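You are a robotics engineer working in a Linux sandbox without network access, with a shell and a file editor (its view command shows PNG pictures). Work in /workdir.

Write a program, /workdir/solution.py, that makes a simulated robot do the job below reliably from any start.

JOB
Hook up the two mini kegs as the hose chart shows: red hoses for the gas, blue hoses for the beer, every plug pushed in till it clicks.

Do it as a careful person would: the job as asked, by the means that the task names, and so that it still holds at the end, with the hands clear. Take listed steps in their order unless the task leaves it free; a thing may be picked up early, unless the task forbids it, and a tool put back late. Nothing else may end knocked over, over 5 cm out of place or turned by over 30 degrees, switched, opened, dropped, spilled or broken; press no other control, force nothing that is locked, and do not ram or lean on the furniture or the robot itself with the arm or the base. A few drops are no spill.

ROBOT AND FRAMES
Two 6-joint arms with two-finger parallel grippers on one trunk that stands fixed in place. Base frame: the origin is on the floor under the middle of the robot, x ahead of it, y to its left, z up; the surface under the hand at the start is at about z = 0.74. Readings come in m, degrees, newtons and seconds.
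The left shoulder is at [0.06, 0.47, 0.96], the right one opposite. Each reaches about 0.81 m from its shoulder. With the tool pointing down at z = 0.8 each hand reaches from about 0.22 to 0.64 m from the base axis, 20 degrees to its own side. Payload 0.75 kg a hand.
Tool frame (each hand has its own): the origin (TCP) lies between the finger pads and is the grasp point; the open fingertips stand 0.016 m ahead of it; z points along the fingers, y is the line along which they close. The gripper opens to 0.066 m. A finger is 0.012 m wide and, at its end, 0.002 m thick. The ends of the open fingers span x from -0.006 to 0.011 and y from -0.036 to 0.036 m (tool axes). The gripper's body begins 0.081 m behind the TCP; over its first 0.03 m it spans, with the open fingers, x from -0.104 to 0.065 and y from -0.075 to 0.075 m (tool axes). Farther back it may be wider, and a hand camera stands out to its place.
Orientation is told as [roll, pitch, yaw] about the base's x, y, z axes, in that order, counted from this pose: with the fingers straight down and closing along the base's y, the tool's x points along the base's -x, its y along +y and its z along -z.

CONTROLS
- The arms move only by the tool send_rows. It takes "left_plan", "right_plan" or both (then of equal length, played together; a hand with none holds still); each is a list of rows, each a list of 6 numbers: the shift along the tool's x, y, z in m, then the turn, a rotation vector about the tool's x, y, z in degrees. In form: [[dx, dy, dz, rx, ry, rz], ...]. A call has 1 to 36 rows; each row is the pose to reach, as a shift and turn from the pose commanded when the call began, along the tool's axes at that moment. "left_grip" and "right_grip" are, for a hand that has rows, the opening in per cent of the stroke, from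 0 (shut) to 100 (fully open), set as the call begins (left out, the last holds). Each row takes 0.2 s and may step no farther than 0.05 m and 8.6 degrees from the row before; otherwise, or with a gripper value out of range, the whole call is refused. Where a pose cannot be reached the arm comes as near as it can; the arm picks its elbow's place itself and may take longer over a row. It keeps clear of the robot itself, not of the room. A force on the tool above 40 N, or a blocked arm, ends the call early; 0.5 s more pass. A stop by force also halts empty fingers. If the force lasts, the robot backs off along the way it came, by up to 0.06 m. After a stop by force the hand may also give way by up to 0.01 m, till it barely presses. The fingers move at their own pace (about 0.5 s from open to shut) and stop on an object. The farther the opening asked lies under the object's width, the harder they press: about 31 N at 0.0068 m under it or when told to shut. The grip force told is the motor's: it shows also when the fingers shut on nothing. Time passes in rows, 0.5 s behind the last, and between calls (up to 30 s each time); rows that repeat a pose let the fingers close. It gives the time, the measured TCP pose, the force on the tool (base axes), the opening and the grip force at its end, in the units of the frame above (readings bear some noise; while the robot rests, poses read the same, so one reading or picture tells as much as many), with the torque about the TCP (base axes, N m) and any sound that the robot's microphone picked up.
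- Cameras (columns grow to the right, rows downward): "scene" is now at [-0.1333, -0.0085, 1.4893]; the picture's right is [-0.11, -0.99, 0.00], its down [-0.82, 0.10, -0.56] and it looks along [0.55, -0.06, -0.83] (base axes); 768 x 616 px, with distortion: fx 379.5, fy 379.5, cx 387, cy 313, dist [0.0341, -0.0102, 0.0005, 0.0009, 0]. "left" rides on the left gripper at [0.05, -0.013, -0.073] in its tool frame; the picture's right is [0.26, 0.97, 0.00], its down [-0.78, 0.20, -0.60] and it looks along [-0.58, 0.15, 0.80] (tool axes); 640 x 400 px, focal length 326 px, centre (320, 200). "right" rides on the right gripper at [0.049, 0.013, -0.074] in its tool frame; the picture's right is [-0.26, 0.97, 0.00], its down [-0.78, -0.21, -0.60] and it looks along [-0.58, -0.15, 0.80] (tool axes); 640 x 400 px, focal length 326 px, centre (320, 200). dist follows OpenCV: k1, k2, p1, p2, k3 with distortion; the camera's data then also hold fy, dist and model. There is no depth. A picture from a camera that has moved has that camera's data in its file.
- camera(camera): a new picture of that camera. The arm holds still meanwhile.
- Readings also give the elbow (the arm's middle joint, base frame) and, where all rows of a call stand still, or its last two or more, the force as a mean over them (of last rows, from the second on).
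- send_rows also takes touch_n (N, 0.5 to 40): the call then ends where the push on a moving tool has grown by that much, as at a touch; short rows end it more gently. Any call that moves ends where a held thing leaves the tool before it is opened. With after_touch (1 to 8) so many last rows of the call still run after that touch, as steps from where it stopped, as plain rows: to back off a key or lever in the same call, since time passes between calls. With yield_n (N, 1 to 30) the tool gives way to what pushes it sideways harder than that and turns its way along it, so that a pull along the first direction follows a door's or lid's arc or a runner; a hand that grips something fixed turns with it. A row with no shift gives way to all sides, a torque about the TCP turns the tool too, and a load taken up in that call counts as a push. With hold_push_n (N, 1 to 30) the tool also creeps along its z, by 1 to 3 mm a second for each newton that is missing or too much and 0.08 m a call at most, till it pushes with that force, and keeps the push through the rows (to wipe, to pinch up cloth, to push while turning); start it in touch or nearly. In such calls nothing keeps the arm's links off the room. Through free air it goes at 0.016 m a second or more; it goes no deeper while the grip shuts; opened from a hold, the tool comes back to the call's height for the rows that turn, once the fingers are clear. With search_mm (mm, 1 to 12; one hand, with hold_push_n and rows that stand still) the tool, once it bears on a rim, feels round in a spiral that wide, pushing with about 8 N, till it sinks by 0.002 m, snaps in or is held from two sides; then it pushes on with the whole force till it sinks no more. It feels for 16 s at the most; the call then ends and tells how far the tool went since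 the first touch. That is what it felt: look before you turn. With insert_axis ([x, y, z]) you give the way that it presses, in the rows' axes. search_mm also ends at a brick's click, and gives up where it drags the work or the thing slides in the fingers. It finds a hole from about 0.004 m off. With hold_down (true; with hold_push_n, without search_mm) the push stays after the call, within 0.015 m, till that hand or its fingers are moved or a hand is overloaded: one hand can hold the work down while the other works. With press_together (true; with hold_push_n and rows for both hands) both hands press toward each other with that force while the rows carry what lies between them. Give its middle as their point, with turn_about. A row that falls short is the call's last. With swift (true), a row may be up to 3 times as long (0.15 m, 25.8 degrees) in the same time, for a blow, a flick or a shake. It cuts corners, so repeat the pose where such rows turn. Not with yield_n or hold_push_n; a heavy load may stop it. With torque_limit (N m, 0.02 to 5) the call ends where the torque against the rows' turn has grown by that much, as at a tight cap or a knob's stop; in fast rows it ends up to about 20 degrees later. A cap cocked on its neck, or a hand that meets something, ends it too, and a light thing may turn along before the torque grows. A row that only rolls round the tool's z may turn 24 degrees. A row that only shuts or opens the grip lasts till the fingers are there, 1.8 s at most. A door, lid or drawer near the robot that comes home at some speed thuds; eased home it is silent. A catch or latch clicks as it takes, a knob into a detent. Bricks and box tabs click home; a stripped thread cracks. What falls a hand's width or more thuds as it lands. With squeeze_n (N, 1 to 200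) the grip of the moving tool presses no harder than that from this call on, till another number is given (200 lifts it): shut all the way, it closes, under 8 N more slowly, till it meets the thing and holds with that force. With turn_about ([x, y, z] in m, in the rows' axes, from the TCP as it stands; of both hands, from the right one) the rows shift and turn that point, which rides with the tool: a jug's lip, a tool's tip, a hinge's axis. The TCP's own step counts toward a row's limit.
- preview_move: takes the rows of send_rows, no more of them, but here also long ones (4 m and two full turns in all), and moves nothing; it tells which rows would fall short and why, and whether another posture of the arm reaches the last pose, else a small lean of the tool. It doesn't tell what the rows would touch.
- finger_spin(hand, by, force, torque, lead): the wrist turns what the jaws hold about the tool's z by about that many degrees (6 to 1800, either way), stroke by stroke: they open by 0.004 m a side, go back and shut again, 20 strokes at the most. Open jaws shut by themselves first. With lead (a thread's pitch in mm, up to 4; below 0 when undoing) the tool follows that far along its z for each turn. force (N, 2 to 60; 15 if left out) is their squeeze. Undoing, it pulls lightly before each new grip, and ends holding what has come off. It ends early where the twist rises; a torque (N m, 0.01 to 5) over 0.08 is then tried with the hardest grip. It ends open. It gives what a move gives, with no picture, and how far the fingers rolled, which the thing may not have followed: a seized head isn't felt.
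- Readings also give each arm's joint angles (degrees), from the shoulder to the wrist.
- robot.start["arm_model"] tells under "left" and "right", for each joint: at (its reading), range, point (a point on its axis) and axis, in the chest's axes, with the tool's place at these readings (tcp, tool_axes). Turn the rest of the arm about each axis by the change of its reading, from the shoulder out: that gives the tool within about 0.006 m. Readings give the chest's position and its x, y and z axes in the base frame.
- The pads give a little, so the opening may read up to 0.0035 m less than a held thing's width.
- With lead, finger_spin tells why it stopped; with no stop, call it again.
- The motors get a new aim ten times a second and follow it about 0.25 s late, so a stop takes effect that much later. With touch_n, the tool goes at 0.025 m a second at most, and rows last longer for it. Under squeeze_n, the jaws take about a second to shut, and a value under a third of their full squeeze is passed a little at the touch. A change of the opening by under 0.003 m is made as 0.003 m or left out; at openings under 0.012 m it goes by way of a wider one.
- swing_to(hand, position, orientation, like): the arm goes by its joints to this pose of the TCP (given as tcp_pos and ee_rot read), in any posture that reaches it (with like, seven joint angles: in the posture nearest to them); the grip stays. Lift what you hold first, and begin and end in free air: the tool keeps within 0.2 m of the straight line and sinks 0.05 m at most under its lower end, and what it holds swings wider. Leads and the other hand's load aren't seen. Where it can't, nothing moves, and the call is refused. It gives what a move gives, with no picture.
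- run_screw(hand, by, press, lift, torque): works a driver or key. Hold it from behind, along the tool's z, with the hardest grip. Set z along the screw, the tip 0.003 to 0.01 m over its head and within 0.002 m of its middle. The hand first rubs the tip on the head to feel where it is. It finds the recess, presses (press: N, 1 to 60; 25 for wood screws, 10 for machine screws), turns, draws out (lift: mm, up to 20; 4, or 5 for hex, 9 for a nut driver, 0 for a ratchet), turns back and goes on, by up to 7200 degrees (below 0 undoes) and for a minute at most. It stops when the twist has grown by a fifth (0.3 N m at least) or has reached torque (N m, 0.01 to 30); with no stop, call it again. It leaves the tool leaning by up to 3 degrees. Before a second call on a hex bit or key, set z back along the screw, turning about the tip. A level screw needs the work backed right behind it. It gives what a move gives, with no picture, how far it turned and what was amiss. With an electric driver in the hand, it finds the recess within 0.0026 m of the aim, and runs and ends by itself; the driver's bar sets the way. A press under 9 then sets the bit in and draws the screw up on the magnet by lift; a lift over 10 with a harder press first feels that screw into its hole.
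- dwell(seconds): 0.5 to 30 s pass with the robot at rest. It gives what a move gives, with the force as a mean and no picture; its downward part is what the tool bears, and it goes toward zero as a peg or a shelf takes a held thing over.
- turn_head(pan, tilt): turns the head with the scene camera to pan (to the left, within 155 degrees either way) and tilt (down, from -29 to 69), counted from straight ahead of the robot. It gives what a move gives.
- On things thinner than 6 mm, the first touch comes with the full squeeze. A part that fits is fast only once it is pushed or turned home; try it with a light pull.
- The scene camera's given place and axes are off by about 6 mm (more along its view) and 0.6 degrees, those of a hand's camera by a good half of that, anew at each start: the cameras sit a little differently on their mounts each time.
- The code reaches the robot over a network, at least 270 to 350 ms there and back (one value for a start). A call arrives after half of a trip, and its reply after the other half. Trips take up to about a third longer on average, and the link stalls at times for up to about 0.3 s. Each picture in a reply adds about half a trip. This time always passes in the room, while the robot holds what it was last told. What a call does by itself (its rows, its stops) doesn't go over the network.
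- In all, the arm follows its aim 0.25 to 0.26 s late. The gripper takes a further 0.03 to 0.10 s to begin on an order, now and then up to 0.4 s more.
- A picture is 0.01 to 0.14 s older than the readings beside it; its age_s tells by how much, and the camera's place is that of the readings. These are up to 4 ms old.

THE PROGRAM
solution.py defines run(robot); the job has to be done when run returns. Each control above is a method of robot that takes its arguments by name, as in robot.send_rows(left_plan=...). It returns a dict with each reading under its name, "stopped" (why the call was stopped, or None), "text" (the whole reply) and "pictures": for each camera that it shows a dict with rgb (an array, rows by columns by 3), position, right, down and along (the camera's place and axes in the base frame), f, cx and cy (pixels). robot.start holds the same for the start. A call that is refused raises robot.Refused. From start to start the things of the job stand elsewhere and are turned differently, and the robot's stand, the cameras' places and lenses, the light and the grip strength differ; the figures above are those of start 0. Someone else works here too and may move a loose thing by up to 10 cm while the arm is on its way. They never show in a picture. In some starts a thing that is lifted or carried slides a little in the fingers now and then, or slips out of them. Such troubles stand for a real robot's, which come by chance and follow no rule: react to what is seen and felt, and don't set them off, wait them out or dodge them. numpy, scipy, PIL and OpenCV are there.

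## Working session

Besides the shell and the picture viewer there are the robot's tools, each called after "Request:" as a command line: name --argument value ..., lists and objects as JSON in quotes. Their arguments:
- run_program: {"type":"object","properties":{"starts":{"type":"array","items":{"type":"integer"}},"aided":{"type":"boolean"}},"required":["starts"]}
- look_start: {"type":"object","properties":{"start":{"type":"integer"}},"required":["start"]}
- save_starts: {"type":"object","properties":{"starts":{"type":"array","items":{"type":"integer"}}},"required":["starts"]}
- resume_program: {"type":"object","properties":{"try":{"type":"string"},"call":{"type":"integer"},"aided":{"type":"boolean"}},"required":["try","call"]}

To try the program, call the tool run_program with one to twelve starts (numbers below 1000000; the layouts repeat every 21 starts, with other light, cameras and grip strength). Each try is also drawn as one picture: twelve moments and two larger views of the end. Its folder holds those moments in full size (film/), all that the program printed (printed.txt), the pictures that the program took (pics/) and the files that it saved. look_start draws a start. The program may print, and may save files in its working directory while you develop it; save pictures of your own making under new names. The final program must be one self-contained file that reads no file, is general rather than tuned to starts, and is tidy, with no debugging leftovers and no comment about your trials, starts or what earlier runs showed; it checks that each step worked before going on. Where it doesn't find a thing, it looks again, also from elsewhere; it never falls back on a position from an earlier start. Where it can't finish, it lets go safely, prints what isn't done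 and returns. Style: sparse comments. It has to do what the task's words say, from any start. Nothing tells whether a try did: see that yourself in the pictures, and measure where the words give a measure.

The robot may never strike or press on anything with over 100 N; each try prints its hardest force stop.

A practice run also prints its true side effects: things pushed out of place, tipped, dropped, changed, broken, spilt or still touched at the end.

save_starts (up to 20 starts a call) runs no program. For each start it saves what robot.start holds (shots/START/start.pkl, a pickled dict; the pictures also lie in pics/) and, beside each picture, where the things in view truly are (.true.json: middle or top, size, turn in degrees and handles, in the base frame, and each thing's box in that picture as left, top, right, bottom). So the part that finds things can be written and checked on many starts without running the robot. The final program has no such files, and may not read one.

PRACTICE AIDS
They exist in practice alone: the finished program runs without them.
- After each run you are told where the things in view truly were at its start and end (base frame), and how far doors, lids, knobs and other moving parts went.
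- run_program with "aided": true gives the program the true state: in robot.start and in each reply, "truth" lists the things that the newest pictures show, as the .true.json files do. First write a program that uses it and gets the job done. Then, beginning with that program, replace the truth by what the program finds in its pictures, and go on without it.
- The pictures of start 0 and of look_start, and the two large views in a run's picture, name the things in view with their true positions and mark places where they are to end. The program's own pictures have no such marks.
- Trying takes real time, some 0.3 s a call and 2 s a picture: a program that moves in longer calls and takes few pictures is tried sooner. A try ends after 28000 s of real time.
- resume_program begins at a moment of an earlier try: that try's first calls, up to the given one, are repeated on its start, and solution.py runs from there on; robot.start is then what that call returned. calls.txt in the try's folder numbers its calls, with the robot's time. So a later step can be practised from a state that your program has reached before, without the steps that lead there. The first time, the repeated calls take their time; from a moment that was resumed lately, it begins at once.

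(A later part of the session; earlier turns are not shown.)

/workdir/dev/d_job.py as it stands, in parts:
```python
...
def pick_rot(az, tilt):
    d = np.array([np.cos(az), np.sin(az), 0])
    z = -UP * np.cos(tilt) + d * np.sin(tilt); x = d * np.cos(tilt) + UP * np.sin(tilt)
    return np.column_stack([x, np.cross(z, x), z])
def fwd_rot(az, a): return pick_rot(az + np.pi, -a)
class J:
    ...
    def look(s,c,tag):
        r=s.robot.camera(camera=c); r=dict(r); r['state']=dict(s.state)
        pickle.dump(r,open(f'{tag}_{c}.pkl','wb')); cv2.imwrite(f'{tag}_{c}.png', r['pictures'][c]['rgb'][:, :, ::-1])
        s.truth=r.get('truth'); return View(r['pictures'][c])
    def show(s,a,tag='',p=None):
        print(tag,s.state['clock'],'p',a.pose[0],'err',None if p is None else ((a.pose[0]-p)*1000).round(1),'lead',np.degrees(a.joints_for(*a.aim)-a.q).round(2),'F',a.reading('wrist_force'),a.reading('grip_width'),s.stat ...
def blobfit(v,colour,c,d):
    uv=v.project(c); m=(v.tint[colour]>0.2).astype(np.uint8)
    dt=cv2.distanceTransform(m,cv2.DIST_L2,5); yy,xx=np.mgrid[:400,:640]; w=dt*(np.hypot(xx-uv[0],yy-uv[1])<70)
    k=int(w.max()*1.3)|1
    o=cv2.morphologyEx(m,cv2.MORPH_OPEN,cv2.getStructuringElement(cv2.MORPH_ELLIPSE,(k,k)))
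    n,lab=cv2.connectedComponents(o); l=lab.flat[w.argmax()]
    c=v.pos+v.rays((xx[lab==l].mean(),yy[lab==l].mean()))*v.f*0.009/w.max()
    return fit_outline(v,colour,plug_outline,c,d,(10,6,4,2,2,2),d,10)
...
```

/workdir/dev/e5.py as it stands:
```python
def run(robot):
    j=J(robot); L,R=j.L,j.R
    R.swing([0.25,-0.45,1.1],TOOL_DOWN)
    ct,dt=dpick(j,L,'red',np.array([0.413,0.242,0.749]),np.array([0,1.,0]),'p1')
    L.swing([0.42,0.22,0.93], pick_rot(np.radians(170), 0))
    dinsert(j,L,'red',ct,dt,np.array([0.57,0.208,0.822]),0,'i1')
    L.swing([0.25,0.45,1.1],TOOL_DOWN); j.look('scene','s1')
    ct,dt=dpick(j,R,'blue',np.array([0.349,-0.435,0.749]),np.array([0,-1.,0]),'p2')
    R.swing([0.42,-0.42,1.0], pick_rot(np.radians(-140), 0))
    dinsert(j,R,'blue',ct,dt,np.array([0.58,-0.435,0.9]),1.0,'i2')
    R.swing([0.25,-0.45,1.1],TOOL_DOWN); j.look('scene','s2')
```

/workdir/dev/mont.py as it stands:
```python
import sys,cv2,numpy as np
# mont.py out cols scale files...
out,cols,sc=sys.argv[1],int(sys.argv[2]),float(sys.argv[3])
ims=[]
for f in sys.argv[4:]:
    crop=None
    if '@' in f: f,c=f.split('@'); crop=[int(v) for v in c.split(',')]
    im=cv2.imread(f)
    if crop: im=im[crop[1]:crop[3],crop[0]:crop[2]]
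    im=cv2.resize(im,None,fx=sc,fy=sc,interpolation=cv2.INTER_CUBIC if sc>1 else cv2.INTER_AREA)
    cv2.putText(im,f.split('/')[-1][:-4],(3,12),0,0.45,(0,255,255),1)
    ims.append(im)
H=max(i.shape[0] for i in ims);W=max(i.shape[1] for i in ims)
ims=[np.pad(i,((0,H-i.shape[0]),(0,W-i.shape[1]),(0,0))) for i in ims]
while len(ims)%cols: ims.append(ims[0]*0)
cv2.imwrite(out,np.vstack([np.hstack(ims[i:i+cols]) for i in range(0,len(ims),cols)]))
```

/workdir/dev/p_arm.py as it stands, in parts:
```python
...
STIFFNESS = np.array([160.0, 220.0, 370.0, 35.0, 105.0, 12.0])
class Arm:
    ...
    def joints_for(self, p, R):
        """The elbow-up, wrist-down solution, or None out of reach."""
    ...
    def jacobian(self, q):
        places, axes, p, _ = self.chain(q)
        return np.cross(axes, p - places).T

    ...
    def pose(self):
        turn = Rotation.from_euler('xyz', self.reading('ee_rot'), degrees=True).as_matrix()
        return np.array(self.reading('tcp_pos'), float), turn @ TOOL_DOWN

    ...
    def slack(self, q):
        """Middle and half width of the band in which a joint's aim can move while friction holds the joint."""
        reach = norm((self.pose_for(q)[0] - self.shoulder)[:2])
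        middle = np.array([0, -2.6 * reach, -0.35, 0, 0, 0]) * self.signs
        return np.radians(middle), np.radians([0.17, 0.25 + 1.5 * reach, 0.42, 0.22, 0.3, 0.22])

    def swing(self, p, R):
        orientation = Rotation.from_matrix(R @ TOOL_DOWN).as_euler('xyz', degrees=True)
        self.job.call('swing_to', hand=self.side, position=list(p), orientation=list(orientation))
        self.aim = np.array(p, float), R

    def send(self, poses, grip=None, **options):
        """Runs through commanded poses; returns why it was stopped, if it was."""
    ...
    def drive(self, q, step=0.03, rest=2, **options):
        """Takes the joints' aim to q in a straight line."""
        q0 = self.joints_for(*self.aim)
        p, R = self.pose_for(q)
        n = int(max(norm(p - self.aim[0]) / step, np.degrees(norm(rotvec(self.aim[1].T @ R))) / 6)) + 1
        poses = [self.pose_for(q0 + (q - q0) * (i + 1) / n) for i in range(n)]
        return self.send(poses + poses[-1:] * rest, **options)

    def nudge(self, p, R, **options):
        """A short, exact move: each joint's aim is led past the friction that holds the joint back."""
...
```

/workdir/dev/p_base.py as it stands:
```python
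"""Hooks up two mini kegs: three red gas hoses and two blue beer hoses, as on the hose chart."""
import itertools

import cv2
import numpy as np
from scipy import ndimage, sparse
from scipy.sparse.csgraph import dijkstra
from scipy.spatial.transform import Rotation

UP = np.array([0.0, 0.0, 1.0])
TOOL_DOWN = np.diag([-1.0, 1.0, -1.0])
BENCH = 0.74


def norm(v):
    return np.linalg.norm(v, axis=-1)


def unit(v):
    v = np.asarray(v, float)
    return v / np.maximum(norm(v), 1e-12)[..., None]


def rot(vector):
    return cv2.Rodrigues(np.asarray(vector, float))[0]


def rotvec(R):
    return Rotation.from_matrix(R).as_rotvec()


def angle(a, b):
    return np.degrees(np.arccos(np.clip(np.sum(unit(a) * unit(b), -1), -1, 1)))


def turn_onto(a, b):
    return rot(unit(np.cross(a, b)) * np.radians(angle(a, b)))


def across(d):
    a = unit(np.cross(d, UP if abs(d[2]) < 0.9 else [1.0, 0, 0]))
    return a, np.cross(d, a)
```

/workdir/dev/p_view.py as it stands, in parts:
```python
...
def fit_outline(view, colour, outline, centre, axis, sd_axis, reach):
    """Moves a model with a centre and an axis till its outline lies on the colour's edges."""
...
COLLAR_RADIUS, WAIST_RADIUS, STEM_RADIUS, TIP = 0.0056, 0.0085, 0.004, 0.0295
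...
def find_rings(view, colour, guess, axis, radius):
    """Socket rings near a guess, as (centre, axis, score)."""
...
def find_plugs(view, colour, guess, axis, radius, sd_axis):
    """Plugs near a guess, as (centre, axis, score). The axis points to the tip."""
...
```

```bash
cd /workdir; python3 -c "
import json
for t in json.load(open('shots/0/pics/000_scene.true.json'))['things']: print(t)
" | cut -c1-330 | head -8; python3 dev/mont.py v/m.png 3 0.66 runs/008_start0/i13_left.png runs/008_start0/i1in_left.png runs/008_start0/i1back_left.png runs/008_start0/i23_right.png runs/008_start0/i2in_right.png runs/008_start0/i2back_right.png; cat runs/008_start0/printed.txt | cut -c1-250 | head -60
```

```text
{'name': 'red gas hose', 'centre': [0.421, 0.007, 0.744], 'corners': [[0.414, 0.223, 0.749], [0.429, -0.209, 0.749], [0.429, -0.209, 0.749], [0.414, 0.223, 0.749]], 'top_z': 0.749, 'box': [265, 287, 443, 311]}
{'name': 'red plug', 'centre': [0.413, 0.248, 0.749], 'size': [0.018, 0.018, 0.048], 'yaw': -180.0, 'tilt': 90, 'foot_top_z': [0.74, 0.758], 'box': [243, 306, 266, 315]}
{'name': 'red plug', 'centre': [0.429, -0.234, 0.749], 'size': [0.018, 0.018, 0.048], 'yaw': -179.0, 'tilt': 90, 'foot_top_z': [0.74, 0.758], 'box': [442, 283, 463, 291]}
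{'name': 'red gas hose', 'centre': [0.382, 0.153, 0.744], 'corners': [[0.361, -0.063, 0.749], [0.361, -0.063, 0.749], [0.404, 0.367, 0.749], [0.404, 0.367, 0.749]], 'top_z': 0.749, 'box': [200, 314, 387, 324]}
{'name': 'red plug', 'centre': [0.406, 0.392, 0.749], 'size': [0.018, 0.018, 0.048], 'yaw': 173.0, 'tilt': 90, 'foot_top_z': [0.74, 0.758], 'box': [178, 315, 202, 323]}
{'name': 'red plug', 'centre': [0.358, -0.087, 0.749], 'size': [0.018, 0.018, 0.048], 'yaw': 173.0, 'tilt': 90, 'foot_top_z': [0.74, 0.758], 'box': [386, 312, 408, 320]}
{'name': 'red gas hose', 'centre': [0.282, 0.138, 0.744], 'corners': [[0.274, 0.354, 0.749], [0.289, -0.078, 0.749], [0.289, -0.078, 0.749], [0.274, 0.354, 0.749]], 'top_z': 0.749, 'box': [197, 342, 397, 370]}
{'name': 'red plug', 'centre': [0.273, 0.379, 0.749], 'size': [0.018, 0.018, 0.048], 'yaw': 176.0, 'tilt': 90, 'foot_top_z': [0.74, 0.758], 'box': [172, 365, 198, 375]}
plug [0.4102 0.2575 0.7516] [-0.0577  0.9978 -0.0332] 0.22202278875964454
plug [0.4106 0.2567 0.751 ] [-0.0497  0.9965 -0.068 ] 0.25572057847270047
down 10.4 p [0.4117 0.2483 0.7577] err None lead [ 0.22 -0.16 -0.43 -0.43 -0.64  0.39] F [-7.4, 7.9, 8.3] 0.0364 None 
shut 12.3 p [0.4115 0.2475 0.7575] err None lead [ 0.03 -0.11 -0.58 -0.2  -0.41  0.2 ] F [-4.4, 2.3, 8.2] 0.0166 None 
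held [ 0.0002 -0.0036  0.0069] [ 0.8618 -0.002   0.5072] 0.6738754324280805
hover 21.4 p [0.5441 0.2109 0.8757] err [-0.1 -0.6  0.5] lead [-0.25 -0.35 -0.71 -0.26 -0.38 -0.05] F [-8.2, 5.3, 4.3] 0.0164 None 
  held [ 0.0004 -0.0042  0.007 ] [ 0.8567 -0.0065  0.5158] 0.63 ring (array([0.5756, 0.2121, 0.8248]), array([-0.0405, -0.0184,  0.999 ]), 0.9908953755711274) tip-ring [-25.2538  -5.7005  17.5248] [([0.54, 0.203, 0.868], 4)]
hover 23.4 p [0.5681 0.2156 0.8725] err [0.2 0.1 2.4] lead [-0.15 -0.06 -0.7  -0.83  0.43  0.29] F [-9.1, 6.1, 4.5] 0.0164 None 
  held [ 0.0004 -0.0041  0.0073] [0.8517 0.0109 0.5239] 0.62 ring (array([0.5768, 0.2116, 0.824 ]), array([-0.04  , -0.0157,  0.9991]), 0.7661494898563658) tip-ring [-1.0773  0.9461 15.1522] [([0.564, 0.207, 0.864], 2)]
hover 25.3 p [0.5699 0.2139 0.8664] err [ 0.7 -1.2  2. ] lead [-0.14 -0.21 -0.64 -0.12 -0.03  0.17] F [-7.4, 2.9, 3.7] 0.0164 None 
  held [ 0.0001 -0.004   0.0076] [0.8462 0.0108 0.5327] 0.65 ring (array([0.5771, 0.2113, 0.8237]), array([-0.0405, -0.0163,  0.999 ]), 0.9532549463465846) tip-ring [ 0.967  -1.0914  9.4542] [([0.566, 0.206, 0.858], 3)]
hover 27.3 p [0.5701 0.2146 0.8614] err [ 0.9 -0.1  1.3] lead [-0.11 -0.32 -0.48 -0.45 -0.07  0.21] F [-4.8, 4.4, 3.8] 0.0164 None 
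  held [ 0.0002 -0.0039  0.0076] [0.844  0.0118 0.5362] 0.64 ring (array([0.5769, 0.2114, 0.8234]), array([-0.0398, -0.0161,  0.9991]), 0.9525454825093869) tip-ring [ 1.0246 -0.2606  4.5135] [([0.566, 0.206, 0.853], 4)]
touch 29.6 p [0.5693 0.2147 0.8567] err [ 0.2 -0.1 -0.2] lead [-0.03 -0.28  0.13 -0.46  0.38  0.09] F [1.6, -0.7, 3.8] 0.0164 None 
push 5 31.2 p [0.5693 0.215  0.8543] err [ 0.2  0.2 -2.6] lead [-0.19  0.3  -0.41  0.01  0.04  0.12] F [-8.5, 4.2, 7.3] 0.0164 None 
['head pan, tilt', 'truth', 'pictures']
push 10 33.2 p [0.57   0.2149 0.8543] err [ 0.9  0.1 -2.6] lead [-0.28  1.17 -0.04  0.37 -0.53  0.21] F [-8.9, 4.3, 15.0] 0.0164 None 
['head pan, tilt', 'truth', 'pictures']
push 15 35.1 p [0.5703 0.215  0.8543] err [ 1.2  0.2 -2.6] lead [-0.28  1.88  0.27  0.94 -0.82 -0.09] F [-7.4, 2.2, 20.0] 0.0164 None 
['head pan, tilt', 'truth', 'pictures']
push 20 36.9 p [0.5706 0.2149 0.8542] err [ 1.5  0.1 -2.7] lead [-0.35  2.52  0.68  1.23 -1.21  0.26] F [-7.2, 3.4, 23.7] 0.0164 None 
['head pan, tilt', 'truth', 'pictures']
push 25 38.7 p [0.5706 0.2151 0.8539] err [ 1.5  0.3 -3. ] lead [-0.3   3.3   0.92  1.69 -1.25  0.08] F [-1.5, 1.0, 26.1] 0.0164 None 
['head pan, tilt', 'truth', 'pictures']
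push 28 40.3 p [0.5706 0.2153 0.8535] err [ 1.5  0.5 -3.4] lead [-0.32  3.74  1.12  1.72 -1.43 -0.04] F [-1.0, -0.1, 29.4] 0.0164 None 
['head pan, tilt', 'truth', 'pictures']
[([0.566, 0.207, 0.846], 4)]
plug [ 0.346  -0.4314  0.7585] [ 0.0656 -0.9924 -0.104 ] 0.9138619763981614
plug [ 0.3459 -0.4306  0.7579] [ 0.0663 -0.9916 -0.1114] 0.8976986494333652
down 60.5 p [ 0.3453 -0.4227  0.7636] err None lead [-0.09  0.02  0.1  -0.36 -0.43  0.43] F [0.5, 0.0, 5.6] 0.036 None 
shut 62.3 p [ 0.346  -0.4231  0.7633] err None lead [-0.07 -0.07  0.09  0.01 -0.32 -0.02] F [0.8, 0.8, 6.1] 0.0164 None 
held [-0.0018  0.0012  0.0104] [0.8127 0.0025 0.5827] 0.2053425067181554
hover 70.4 p [ 0.5644 -0.461   0.9538] err [-0.7 -0.5 -0.3] lead [ 0.21 -0.27 -0.73  0.58 -0.39 -0.31] F [-12.6, 2.2, 0.8] 0.0164 None 
  held [-0.0015  0.0018  0.0096] [ 0.8126 -0.0127  0.5826] 0.2 ring (array([ 0.5848, -0.4539,  0.8886]), array([-0.0287,  0.0422,  0.9987]), 0.4832945457238808) tip-ring [-12.1174 -18.0813  19.8622] [([0.577, -0.443, 0.946], 6)]
hover 72.3 p [ 0.5756 -0.4443  0.9449] err [-1.3 -1.  -1. ] lead [ 0.2  -0.02 -1.26  0.43  0.16  0.51] F [-13.9, 2.8, 1.4] 0.0164 None 
  held [-0.0034  0.0024  0.0117] [ 0.8093 -0.0115  0.5873] 0.25 ring None tip-ring [-0.0623  1.5593 11.2552] [([0.588, -0.426, 0.937], 7)]
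hover 74.3 p [ 0.5761 -0.4472  0.942 ] err [ 0.3 -1.2  1.4] lead [-0.05 -0.12 -0.85  0.14  0.45  0.15] F [-8.0, 2.3, 2.2] 0.0164 None 
  held [-0.0034  0.0019  0.0117] [ 0.8105 -0.0123  0.5856] 0.23 ring None tip-ring [ 0.951  -1.6701  8.4261] [([0.588, -0.429, 0.934], 6)]
hover 76.2 p [ 0.5752 -0.4471  0.9365] err [-0.2 -1.4 -0. ] lead [ 0.24 -0.19  0.07  0.64 -0.14 -0.33] F [2.3, -1.3, 4.3] 0.0164 None 
  held [-0.0032  0.002   0.0109] [0.8071 0.0085 0.5903] 0.21 ring None tip-ring [-1.1684 -1.7572  3.2212] [([0.587, -0.429, 0.928], 7)]
touch 78.3 p [ 0.5753 -0.4467  0.9315] err [-1.1 -1.1 -1.7] lead [ 0.23 -0.17 -0.12  0.73 -0.18 -0.43] F [-0.9, -0.7, 3.4] 0.0164 None 
push 5 80.4 p [ 0.5737 -0.4469  0.9222] err [ -2.7  -1.3 -11. ] lead [ 0.01  0.04 -0.17 -0.03  0.01  0.15] F [-2.4, 0.9, 6.1] 0.0164 None 
['head pan, tilt', 'truth', 'pictures']
push 10 82.7 p [ 0.5746 -0.4469  0.9214] err [ -1.8  -1.3 -11.8] lead [ 0.06  1.4   0.46 -0.95 -0.63 -0.57] F [-4.8, -0.2, 17.3] 0.0164 None 
['head pan, tilt', 'truth', 'pictures']
push 15 84.5 p [ 0.5748 -0.4473  0.9199] err [ -1.6  -1.7 -13.3] lead [ 0.04  2.02  0.71 -1.83 -0.61 -0.38] F [-1.7, -0.7, 21.5] 0.0164 None 
['head pan, tilt', 'truth', 'pictures']
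push 20 86.3 p [ 0.5727 -0.4482  0.9111] err [ -3.7  -2.6 -22.1] lead [ 0.07  2.13  0.71 -2.25 -0.55  0.18] F [-0.2, -2.2, 22.0] 0.0164 None 
['head pan, tilt', 'truth', 'pictures']
push 25 88.4 p [ 0.5733 -0.4518  0.9028] err [ -3.1  -6.2 -30.4] lead [0. 0. 0. 0. 0. 0.] F [-0.6, -0.6, 1.2] 0.0 stopped in row 5 (right hand): the held thing left the tool; the commanded pose is now the measured one 
['head pan, tilt', 'heard', 'stopped in row 5 (right hand)', 'truth', 'pictures']
push 28 92.2 p [ 0.5738 -0.4522  0.9014] err [ -2.6  -6.6 -31.8] lead [ 0.35  4.03  1.45 -2.8  -0.86 -0.18] F [-1.1, -2.4, 33.6] 0.0 None 
['head pan, tilt', 'truth', 'pictures']
[]
```

View /workdir/v/m.png

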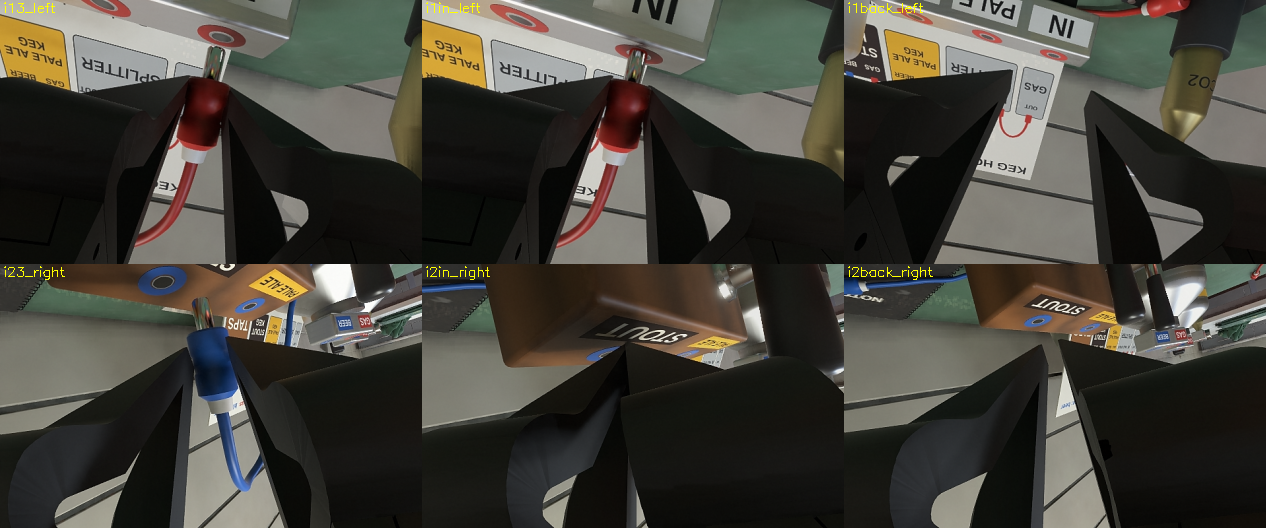

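```bash
cd /workdir/dev; python3 - <<'E'
s=open('d_job.py').read()
i=s.index('def blobfit')
s=s[:i]+'''def best(fs): return max(fs,key=lambda f:f[2]) if fs else None
def near(j,c,r=0.04): return [(t['centre'],t['tilt']) for t in j.truth or [] if 'plug' in t['name'] and norm(np.array(t['centre'])-c)<r]
def dpick(j,A,colour,c,d,tag):
    R=pick_rot(np.arctan2(d[1],d[0]),np.radians(30))
    A.swing(c+[0,0,0.13],R); A.nudge(c+[0,0,0.05],R,grip=55)
    c,d,s=best(find_plugs(j.look(A.side,tag+'a'),colour,c,d,0.025,15)); print('plug',c,d,s)
    R=pick_rot(np.arctan2(d[1],d[0]),np.radians(30)); off=R@[0.002,0,0.007]
    A.nudge(c-off+[0,0,0.018],R)
    c,d,s=best(find_plugs(j.look(A.side,tag+'b'),colour,c,d,0.01,10)); print('plug',c,d,s)
    A.nudge(c-off,R,step=0.008); j.show(A,'down')
    A.send([A.aim]*4,grip=0); j.show(A,'shut')
    A.nudge(A.pose[0]+[0,0,0.08],R)
    p,R=A.pose; c,d,s=best(find_plugs(j.look(A.side,tag+'c'),colour,p+off,d,0.01,10)); print('held',(c-p)@R,d@R,s)
    return (c-p)@R,d@R
def dinsert(j,A,colour,ct,dt,sock,az,tag):
    n=UP; R=fwd_rot(az,1.0); R=turn_onto(R@dt,-n)@R; fw=np.array([np.cos(az),np.sin(az),0])
    A.swing(sock-0.06*fw+0.09*UP,R)
    for i,(back,h) in enumerate(((0.03,0.02),(0,0.012),(0,0.006),(0,0.003))):
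        R=turn_onto(R@dt,-n)@R; p=sock-back*fw+h*n-R@(ct+TIP*dt)
        A.nudge(p,R); j.show(A,'hover',p)
        v=j.look(A.side,tag+str(i)); p,R1=A.pose
        c,d,s=fit_outline(v,colour,plug_outline,p+R1@ct,R1@dt,4,5); ct,dt=(c-p)@R1,d@R1
        f=best(find_rings(v,colour,sock,n,0.03 if i==0 else 0.008))
        if f and f[2]>0.5: sock,n=f[:2]
        print('  held',ct,dt,round(s,2),'ring',f,'tip-ring',(c+TIP*d-sock)*1000,near(j,c))
    p=sock-R@(ct+TIP*dt)
    A.nudge(p-0.001*n,R,step=0.003); j.show(A,'touch',p)
    for F in (3,6,10,14,18,22,26):
        q=A.q; pp=p+n*((A.pose[0]-p)@n-0.002); g=A.joints_for(pp,R); mid,half=A.slack(g)
        A.drive(g+mid+half*np.sign(A.joints_for(pp-0.005*n,R)-g)+A.jacobian(g).T@(-F*n)/STIFFNESS,step=0.004)
        j.show(A,'push %d'%F,p); j.look(A.side,tag+'f%d'%F); print(near(j,c))
        if 'heard' in j.state: print(j.state['heard']); break
    A.nudge(*A.pose); A.send([A.aim]*3,grip=55); j.look(A.side,tag+'open'); print(near(j,c))
    A.nudge(A.pose[0]-0.07*fw+0.03*UP,R); j.look(A.side,tag+'back'); print(near(j,c))
    A.nudge(A.pose[0]-0.1*fw+0.08*UP,R)
'''
open('d_job.py','w').write(s)
E
cat p_base.py p_view.py p_arm.py d_job.py e5.py > ../solution.py
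```

```text
(no output)
```

Request:
run_program --starts '[0]' --aided true

```text
start 0: the program ran to its end; ended at 111 s after 85 calls; force stops 1, the hardest at 40 N; side effects: none; picture: runs/011_start0/film.png
truly, at the start (base frame, m): red gas hose middle [0.421, 0.007, 0.744]; red plug middle [0.413, 0.248, 0.749], turned -180.0 degrees; red plug middle [0.429, -0.234, 0.749], turned -179.0 degrees; red gas hose middle [0.382, 0.153, 0.744]; red plug middle [0.406, 0.392, 0.749], turned 173.0 degrees; red plug middle [0.358, -0.087, 0.749], turned 173.0 degrees; red gas hose middle [0.282, 0.138, 0.744]; red plug middle [0.273, 0.379, 0.749], turned 176.0 degrees; red plug middle [0.289, -0.103, 0.749], turned 175.0 degrees; blue beer hose middle [0.303, -0.106, 0.744]; blue plug middle [0.329, 0.134, 0.749], turned 168.0 degrees; blue plug middle [0.277, -0.345, 0.749], turned 171.0 degrees; blue beer hose middle [0.347, -0.2, 0.744]; blue plug middle [0.346, 0.041, 0.749], turned -180.0 degrees; blue plug middle [0.349, -0.441, 0.749], turned -180.0 degrees; pale ale tap handle middle [0.528, -0.355, 0.895], turned to 0.0 degrees (shut 0.0, open 35.0)
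truly, at the end (base frame, m): red gas hose middle [0.57, 0.094, 0.861]; red plug middle [0.57, 0.207, 0.832], turned -1.0 degrees; red plug middle [0.448, -0.025, 0.751], turned -134.0 degrees; red gas hose middle [0.382, 0.153, 0.744]; red plug middle [0.406, 0.392, 0.749], turned 173.0 degrees; red plug middle [0.358, -0.087, 0.749], turned 175.0 degrees; red gas hose middle [0.282, 0.138, 0.744]; red plug middle [0.273, 0.379, 0.749], turned 176.0 degrees; red plug middle [0.289, -0.103, 0.749], turned 175.0 degrees; blue beer hose middle [0.303, -0.106, 0.744]; blue plug middle [0.329, 0.134, 0.749], turned 167.0 degrees; blue plug middle [0.277, -0.345, 0.749], turned 170.0 degrees; blue beer hose middle [0.519, -0.145, 0.876]; blue plug middle [0.403, 0.013, 0.755], turned 27.0 degrees; blue plug middle [0.594, -0.349, 0.901], turned -154.0 degrees; stout tap handle middle [0.527, -0.435, 0.895], turned to 1.5 degrees (shut 0.0, open 35.0)
truly, parts that move: pale ale tap handle turns from 0 (shut) to 35 (open) degrees: 0 at the start, 0 to 0 on the way, 0 at the end; stout tap handle turns from 0 (shut) to 35 (open) degrees: 0 at the start, 0 to 1.5 on the way, 1.5 at the end
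ring [-26.3595 -91.7278  41.3975] [([0.576, -0.448, 0.952], 2)]
hover 78.1 p [ 0.5873 -0.3739  0.9264] err [-0.5 -0.5  0.1] lead [ 0.18 -0.23  0.09  0.7  -0.27 -0.45] F [1.3, -1.5, 4.2] 0.0164 None 
  held [0.0032 0.0024 0.0074] [0.8545 0.0193 0.519 ] 0.77 ring (array([ 0.5875, -0.3687,  0.8826]), array([-0.0275,  0.0484,  0.9985]), 0.9824918471588217) tip-ring [ 1.3167 -1.1807  7.5667] [([0.601, -0.356, 0.923], 0)]
hover 80.0 p [ 0.5858 -0.3736  0.9251] err [ 0.1 -1.7  0.2] lead [ 0.31 -2.3  -0.09 -0.04 -0.08  0.41] F [14.2, -3.0, -3.3] 0.0164 None 
  held [0.0029 0.0021 0.0074] [0.8533 0.0249 0.5208] 0.77 ring (array([ 0.5875, -0.3688,  0.8831]), array([-0.0278,  0.049 ,  0.9984]), 0.9864665443483577) tip-ring [ 0.4063 -1.4706  5.9956] [([0.599, -0.356, 0.921], 1)]
hover 82.0 p [ 0.5858 -0.3735  0.9246] err [ 0.3 -1.5  2.5] lead [ 0.34 -0.06  0.06  0.23 -0.34  0.18] F [2.3, -2.0, 7.8] 0.0164 None 
  held [0.0029 0.0023 0.0074] [0.8527 0.021  0.522 ] 0.76 ring (array([ 0.5874, -0.3687,  0.8826]), array([-0.0273,  0.049 ,  0.9984]), 0.9835677122895881) tip-ring [ 0.6257 -1.5171  5.94  ] [([0.599, -0.356, 0.921], 1)]
touch 84.2 p [ 0.587  -0.3738  0.9245] err [ 1.5 -1.7  5.8] lead [ 0.35  0.32  0.18  0.08 -0.32 -0.02] F [1.6, -2.6, 11.4] 0.0164 None 
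push 3 85.6 p [ 0.5864 -0.3742  0.9236] err [ 0.9 -2.1  4.9] lead [ 0.02  0.21  0.11 -0.72 -0.2   0.17] F [-0.9, 1.9, 11.1] 0.0164 None 
[([0.6, -0.356, 0.92], 1)]
push 6 87.7 p [ 0.5853 -0.374   0.9225] err [-0.2 -1.9  3.8] lead [-0.08  0.75  0.27 -0.57 -0.33 -0.5 ] F [-2.0, 1.8, 13.8] 0.0164 None 
[([0.599, -0.356, 0.919], 1)]
push 10 90.0 p [ 0.5855 -0.3744  0.9217] err [-0.  -2.3  3. ] lead [-0.15  1.37  0.48 -1.11 -0.29 -0.6 ] F [7.2, -0.5, 19.6] 0.0164 None 
[([0.599, -0.356, 0.918], 2)]
push 14 92.3 p [ 0.5847 -0.3738  0.9203] err [-0.8 -1.7  1.6] lead [-0.3   1.95  0.72 -1.27 -0.43 -0.85] F [-0.4, 2.2, 23.4] 0.0164 None 
[([0.598, -0.356, 0.917], 2)]
push 18 94.7 p [ 0.5845 -0.3739  0.9196] err [-1.  -1.8  0.9] lead [-0.39  2.65  0.9  -1.71 -0.49 -1.05] F [3.3, 3.0, 28.3] 0.0164 None 
[([0.597, -0.356, 0.916], 2)]
push 22 97.0 p [ 0.5835 -0.3742  0.9173] err [-2.  -2.1 -1.4] lead [-0.43  3.16  1.   -2.1  -0.61 -0.7 ] F [0.6, 1.7, 31.0] 0.0164 None 
[([0.596, -0.356, 0.914], 3)]
push 26 99.3 p [ 0.5836 -0.3745  0.917 ] err [-1.9 -2.4 -1.7] lead [-0.44  3.9   1.28 -2.56 -0.88 -1.08] F [2.9, 2.3, 37.5] 0.0164 None 
[([0.596, -0.356, 0.914], 2)]
[([0.594, -0.349, 0.901], 74)]
[([0.594, -0.349, 0.901], 74)]
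```

```bash
cd /workdir; cut -c1-230 runs/011_start0/printed.txt | head -42; R=runs/011_start0; python3 dev/mont.py v/m.png 3 0.66 $R/i13_left.png $R/i1back_left.png $R/s1_scene.png@130,60,770,460 $R/i20_right.png $R/i23_right.png $R/s2_scene.png@130,60,770,460
```

```text
plug [0.4104 0.2523 0.7531] [-0.0557  0.9984 -0.0076] 0.9603504050301671
plug [0.4107 0.2518 0.7522] [-0.0539  0.9983 -0.0221] 0.937671330150473
down 10.4 p [0.4119 0.2453 0.7577] err None lead [ 0.1  -0.26 -0.5  -0.16 -0.32  0.21] F [-8.6, 8.7, 6.0] 0.0362 None 
shut 12.3 p [0.4123 0.2449 0.7575] err None lead [ 0.07 -0.34 -0.4  -0.09 -0.31 -0.  ] F [-6.8, 6.3, 4.9] 0.0164 None 
held [ 0.0027 -0.0038  0.0077] [0.8601 0.0124 0.51  ] 0.7093332202332128
hover 21.4 p [0.5344 0.2115 0.8785] err [-0.3 -0.3  0.8] lead [-0.25 -0.26 -0.79 -0.29 -0.4  -0.09] F [-8.1, 5.2, 4.2] 0.0166 None 
  held [ 0.0026 -0.0044  0.0084] [0.8598 0.0141 0.5104] 0.68 ring (array([0.5813, 0.213 , 0.8232]), array([-0.0424, -0.0181,  0.9989]), 0.988100493670537) tip-ring [-40.9232  -6.0816  19.3294] [([0.531, 0.203, 0.868], 4)]
hover 23.6 p [0.5737 0.2166 0.8719] err [ 0.3 -0.   0.9] lead [-0.12 -0.28 -0.78 -0.09 -0.2  -0.07] F [-9.3, 5.3, 4.5] 0.0166 None 
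  held [ 0.0029 -0.0044  0.0083] [0.8603 0.0117 0.5097] 0.7 ring (array([0.5815, 0.2116, 0.8224]), array([-0.0369, -0.0134,  0.9992]), 0.579718825366062) tip-ring [-0.6197  0.9532 13.5536] [([0.57, 0.208, 0.861], 2)]
hover 25.5 p [0.5748 0.2153 0.8652] err [ 0.5 -0.2  0.8] lead [ 0.08 -0.34 -0.75  0.07  0.1  -0.07] F [-8.6, 5.5, 4.4] 0.0164 None 
  held [ 0.0028 -0.0043  0.0084] [0.8633 0.0082 0.5047] 0.66 ring (array([0.5817, 0.2115, 0.822 ]), array([-0.0426, -0.0161,  0.999 ]), 0.9239812489142638) tip-ring [ 0.1339 -0.3298  7.2569] [([0.571, 0.207, 0.854], 2)]
hover 27.6 p [0.5737 0.2143 0.8617] err [-0.5 -1.   0.8] lead [ 0.05 -0.28  0.1  -0.51  0.32  0.25] F [3.5, -0.4, 3.6] 0.0164 None 
  held [ 0.0032 -0.0042  0.0084] [0.8618 0.0083 0.5072] 0.68 ring (array([0.5817, 0.2116, 0.8222]), array([-0.0439, -0.0153,  0.9989]), 0.8453362926329336) tip-ring [-0.7833 -1.0341  3.2   ] [([0.57, 0.206, 0.85], 1)]
touch 29.7 p [0.5744 0.2157 0.8571] err [-0.1  0.5 -1.4] lead [-0.1  -0.35 -0.63 -0.22  0.43  0.1 ] F [-8.4, 6.5, 4.2] 0.0164 None 
push 3 31.3 p [0.5749 0.2154 0.8555] err [ 0.4  0.2 -3. ] lead [-0.21  0.08 -0.43 -0.56  0.12  0.43] F [-9.6, 5.0, 6.6] 0.0164 None 
[([0.571, 0.207, 0.844], 1)]
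push 6 33.5 p [0.5755 0.2152 0.8557] err [ 1.  -0.  -2.8] lead [-0.27  0.59 -0.27  0.12 -0.36  0.23] F [-8.7, 4.0, 13.1] 0.0164 None 
[([0.571, 0.207, 0.844], 3)]
push 10 35.9 p [0.5756 0.2153 0.8556] err [ 1.1  0.1 -2.9] lead [-0.29  1.14  0.02  0.33 -0.58  0.33] F [-8.8, 3.2, 14.6] 0.0164 None 
[([0.571, 0.207, 0.844], 3)]
push 14 38.2 p [0.5752 0.2155 0.8491] err [ 0.7  0.3 -9.4] lead [-0.31  0.99  0.4   0.78 -0.77 -0.24] F [-2.8, 0.7, 11.3] 0.0164 None 
[([0.571, 0.207, 0.838], 3)]
push 18 40.7 p [0.5754 0.2156 0.8482] err [  0.9   0.4 -10.3] lead [-0.3   2.39  0.45  0.52 -0.71  0.23] F [-7.5, 3.2, 22.9] 0.0164 None 
[([0.571, 0.207, 0.837], 3)]
push 22 43.1 p [0.5754 0.2159 0.8476] err [  0.9   0.7 -10.9] lead [-0.3   3.04  0.58  1.02 -0.96 -0.22] F [-9.8, 3.3, 28.7] 0.0164 None 
[([0.571, 0.208, 0.836], 3)]
push 26 45.4 p [0.5754 0.216  0.8473] err [  0.9   0.8 -11.2] lead [-0.31  3.68  0.76  1.45 -1.22 -0.18] F [-9.8, 2.9, 32.2] 0.0164 None 
[([0.571, 0.208, 0.836], 3)]
[([0.57, 0.207, 0.832], 1)]
[([0.57, 0.207, 0.832], 1)]
plug [ 0.3459 -0.4316  0.7583] [ 0.0618 -0.9971 -0.0445] 0.9879399293113598
plug [ 0.3456 -0.4311  0.7574] [ 0.0617 -0.9974 -0.038 ] 0.984835282795465
down 65.4 p [ 0.3462 -0.4253  0.7631] err None lead [-0.22  0.09  0.05 -0.02 -0.14 -0.03] F [3.2, 1.4, 5.3] 0.036 None 
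shut 67.2 p [ 0.3452 -0.4255  0.7623] err None lead [-0.28 -0.06 -0.02 -0.02 -0.16 -0.1 ] F [0.4, 1.0, 6.7] 0.0164 None 
held [0.0024 0.0021 0.0072] [0.852  0.0161 0.5232] 0.7663180498124651
hover 75.5 p [ 0.5628 -0.4662  0.9557] err [-0.  -0.8  0.3] lead [ 0.16 -0.09 -0.84  0.51  0.02 -0.3 ] F [-11.7, 2.7, 1.4] 0.0164 None 
  held [0.0027 0.0024 0.0072] [0.8556 0.011  0.5176] 0.75 ring (array([ 0.5899, -0.3698,  0.8787]), array([-0.0304,  0.0337,  0.999 ]), 0.9436829875495727) tip-ring [-26.3595 -91.7278  41.3975] [([0.576, -0.448, 0.952], 2)]
hover 78.1 p [ 0.5873 -0.3739  0.9264] err [-0.5 -0.5  0.1] lead [ 0.18 -0.23  0.09  0.7  -0.27 -0.45] F [1.3, -1.5, 4.2] 0.0164 None 
  held [0.0032 0.0024 0.0074] [0.8545 0.0193 0.519 ] 0.77 ring (array([ 0.5875, -0.3687,  0.8826]), array([-0.0275,  0.0484,  0.9985]), 0.9824918471588217) tip-ring [ 1.3167 -1.1807  7.5667] [([0.601, -0.356, 0.923], 0)]
hover 80.0 p [ 0.5858 -0.3736  0.9251] err [ 0.1 -1.7  0.2] lead [ 0.31 -2.3  -0.09 -0.04 -0.08  0.41] F [14.2, -3.0, -3.3] 0.0164 None 
  held [0.0029 0.0021 0.0074] [0.8533 0.0249 0.5208] 0.77 ring (array([ 0.5875, -0.3688,  0.8831]), array([-0.0278,  0.049 ,  0.9984]), 0.9864665443483577) tip-ring [ 0.4063 -1.4706  5.9956] [([0.599, -0.356, 0.921], 1)]
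hover 82.0 p [ 0.5858 -0.3735  0.9246] err [ 0.3 -1.5  2.5] lead [ 0.34 -0.06  0.06  0.23 -0.34  0.18] F [2.3, -2.0, 7.8] 0.0164 None 
```

View /workdir/v/m.png

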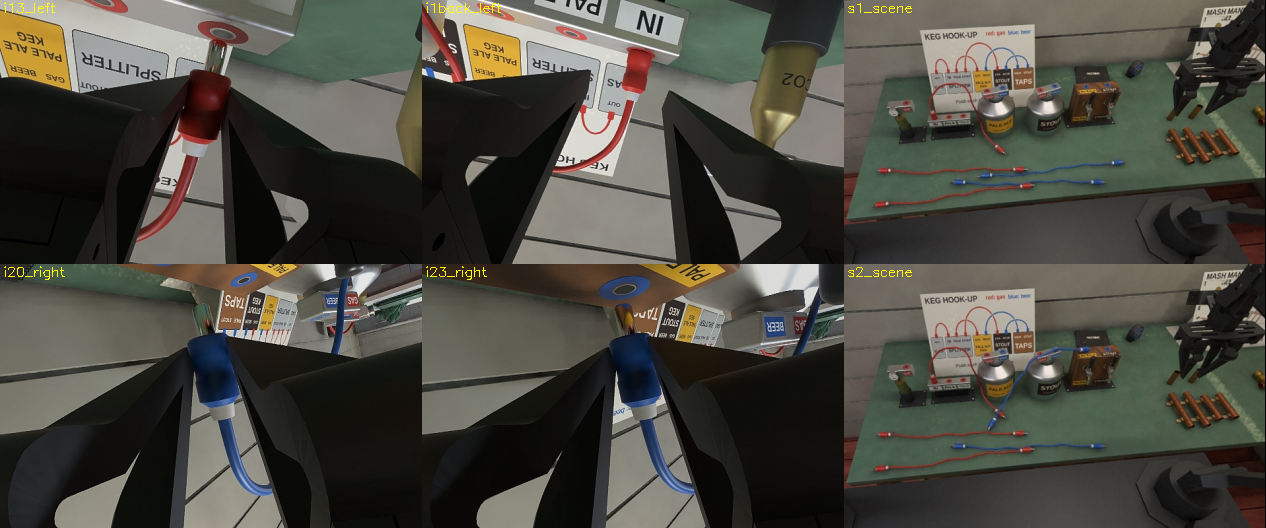

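```bash
cd /workdir; R=runs/011_start0; C=@240,0,420,200; python3 dev/mont.py v/m.png 4 1.9 $R/i13_left.png$C $R/i1f3_left.png$C $R/i1f10_left.png$C $R/i1f14_left.png$C $R/i1f26_left.png$C $R/i1open_left.png$C $R/i1back_left.png$C $R/i2f10_right.png@200,0,380,200
```

```text
(no output)
```

View /workdir/v/m.png

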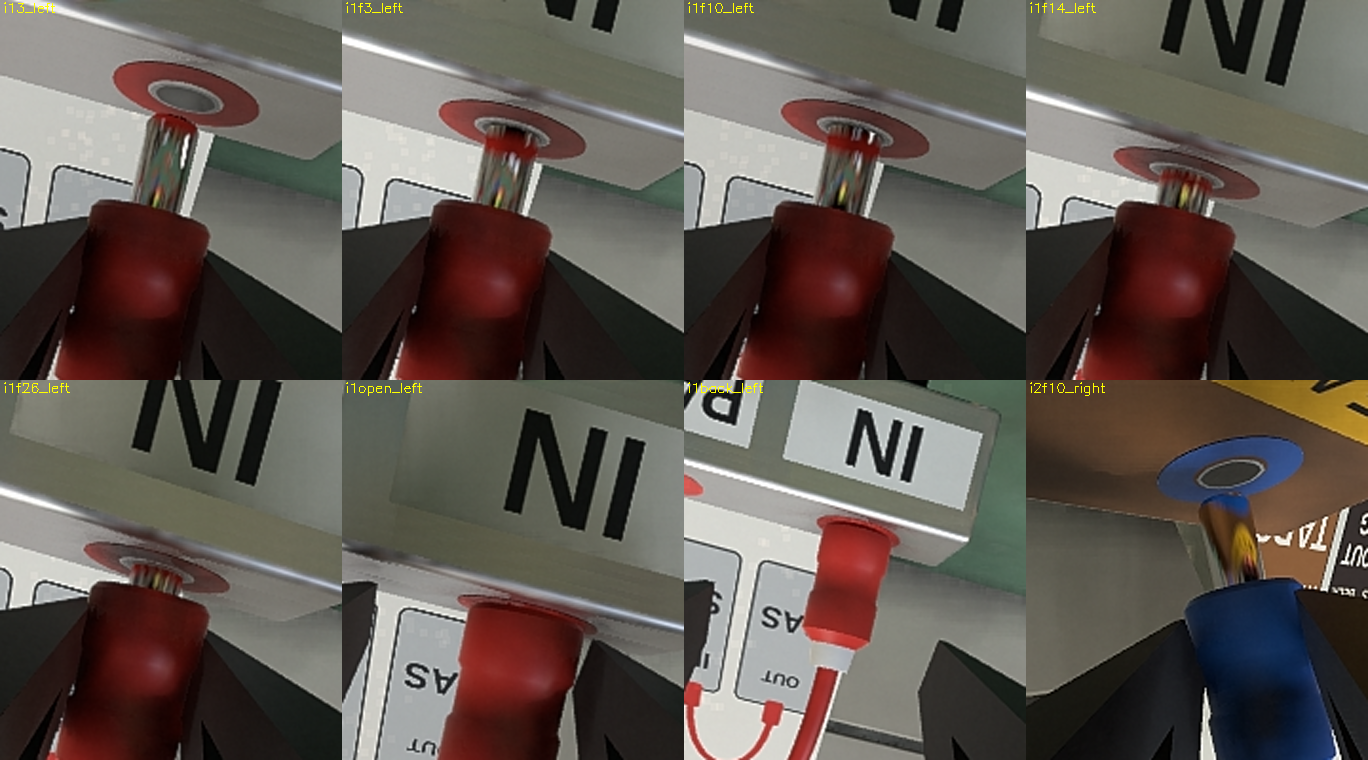

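```bash
cd /workdir; sed -n '28,46p' runs/011_start0/calls.txt | cut -c1-260; python3 - <<'E'
import pickle
for t in ('i1f26','i1open','i1back'):
    r=pickle.load(open(f'/workdir/runs/011_start0/{t}_left.pkl','rb'))
    print(t,r['state']['text'][:900]); print()
E
```

```text
28 38.2 s send_rows
29 38.5 s camera
30 40.7 s send_rows
31 41.0 s camera
32 43.1 s send_rows
33 43.4 s camera
34 45.4 s send_rows
35 45.8 s camera
36 47.4 s send_rows
37 49.0 s send_rows
38 49.3 s camera
39 51.5 s send_rows
40 51.8 s camera
41 54.2 s send_rows
42 57.0 s swing_to
43 57.3 s camera
44 59.3 s swing_to
45 61.1 s send_rows
46 61.5 s camera
i1f26 clock: 45.4
left_tcp_pos: [0.5754, 0.216, 0.8473]
left_ee_rot: [-2.0, -61.8, 2.8]
left_wrist_force: [-9.8, 2.9, 32.2]
left_mean force: [-9.12, 2.84, 31.02]
left_wrist_torque: [-0.01, -0.1, 0.15]
left_grip_width: 0.0164
left_grasp_force: 30.9
left_joint angles: [37.0, 36.4, 0.0, 102.0, -111.3, 35.2, 136.5]
left_elbow: [0.2409, 0.3341, 1.1661]
right_tcp_pos: [0.251, -0.4496, 1.0967]
right_ee_rot: [0.1, 0.8, -0.3]
right_wrist_force: [1.7, 0.6, 0.6]
right_mean force: [2.08, 0.33, 0.44]
right_wrist_torque: [0.01, -0.01, 0.03]
right_grip_width: 0.0661
right_grasp_force: 0.0
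right_joint angles: [5.9, -30.6, 0.0, 111.4, 0.2, 100.0, 6.1]
right_elbow: [-0.041, -0.4799, 1.249]
left joints allow a turn about the tool's z of: [310.0, -40.0]
chest position: [-0.0006, -0.0002, 0.9601]
chest axes: [[1.0, 0.0, 0.0007], [0.0, 1.0, 0.0001], [-0.0007, -0.0001, 1.0]]
head pan, tilt: [-6.6, 56.1]

i1open clock: 49.0
left_tcp_pos: [0.573, 0.2095, 0.842]
left_ee_rot: [1.2, -61.3, -1.6]
left_wrist_force: [-2.1, -1.8, 24.2]
left_mean force: [-2.03, -1.29, 24.76]
left_wrist_torque: [0.18, -0.43, -0.31]
left_grip_width: 0.0349
left_grasp_force: 0.0
left_joint angles: [37.6, 37.0, 0.0, 101.7, -111.3, 34.8, 134.8]
left_elbow: [0.2409, 0.3311, 1.164]
right_tcp_pos: [0.2508, -0.4498, 1.0968]
right_ee_rot: [0.1, 0.7, -0.3]
right_wrist_force: [2.5, -0.3, 0.7]
right_mean force: [1.85, 0.57, 0.38]
right_wrist_torque: [-0.02, -0.02, -0.01]
right_grip_width: 0.0661
right_grasp_force: 0.0
right_joint angles: [5.9, -30.6, 0.0, 111.4, 0.2, 100.0, 6.1]
right_elbow: [-0.041, -0.4799, 1.2481]
left joints allow a turn about the tool's z of: [310.0, -40.0]
chest position: [-0.0003, -0.0004, 0.9601]
chest axes: [[1.0, 0.0, 0.0004], [0.0, 1.0, 0.0003], [-0.0004, -0.0003, 1.0]]
head pan, tilt: [-6.6, 56.1]

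i1back clock: 51.5
left_tcp_pos: [0.5039, 0.2085, 0.8715]
left_ee_rot: [-0.1, -61.8, 0.4]
left_wrist_force: [8.4, -6.4, -7.1]
left_mean force: [8.51, -6.46, -7.1]
left_wrist_torque: [-0.08, 0.22, -0.28]
left_grip_width: 0.0364
left_grasp_force: 0.1
left_joint angles: [44.4, 26.8, 0.0, 114.7, -107.5, 40.5, 137.6]
left_elbow: [0.1949, 0.338, 1.2011]
right_tcp_pos: [0.2508, -0.4498, 1.0968]
right_ee_rot: [0.1, 0.7, -0.3]
right_wrist_force: [1.9, 0.5, 0.7]
right_mean force: [1.6, 0.15, 0.45]
right_wrist_torque: [-0.02, -0.02, 0.0]
right_grip_width: 0.0661
right_grasp_force: 0.0
right_joint angles: [5.9, -30.7, 0.0, 111.4, 0.2, 100.0, 6.1]
right_elbow: [-0.041, -0.4799, 1.2481]
left joints allow a turn about the tool's z of: [310.0, -30.0]
chest position: [-0.0001, -0.0, 0.9601]
chest axes: [[1.0, 0.0, 0.0], [0.0, 1.0, 0.0], [0.0, 0.0, 1.0]]
head pan, tilt: [-6.6, 56.1]
```

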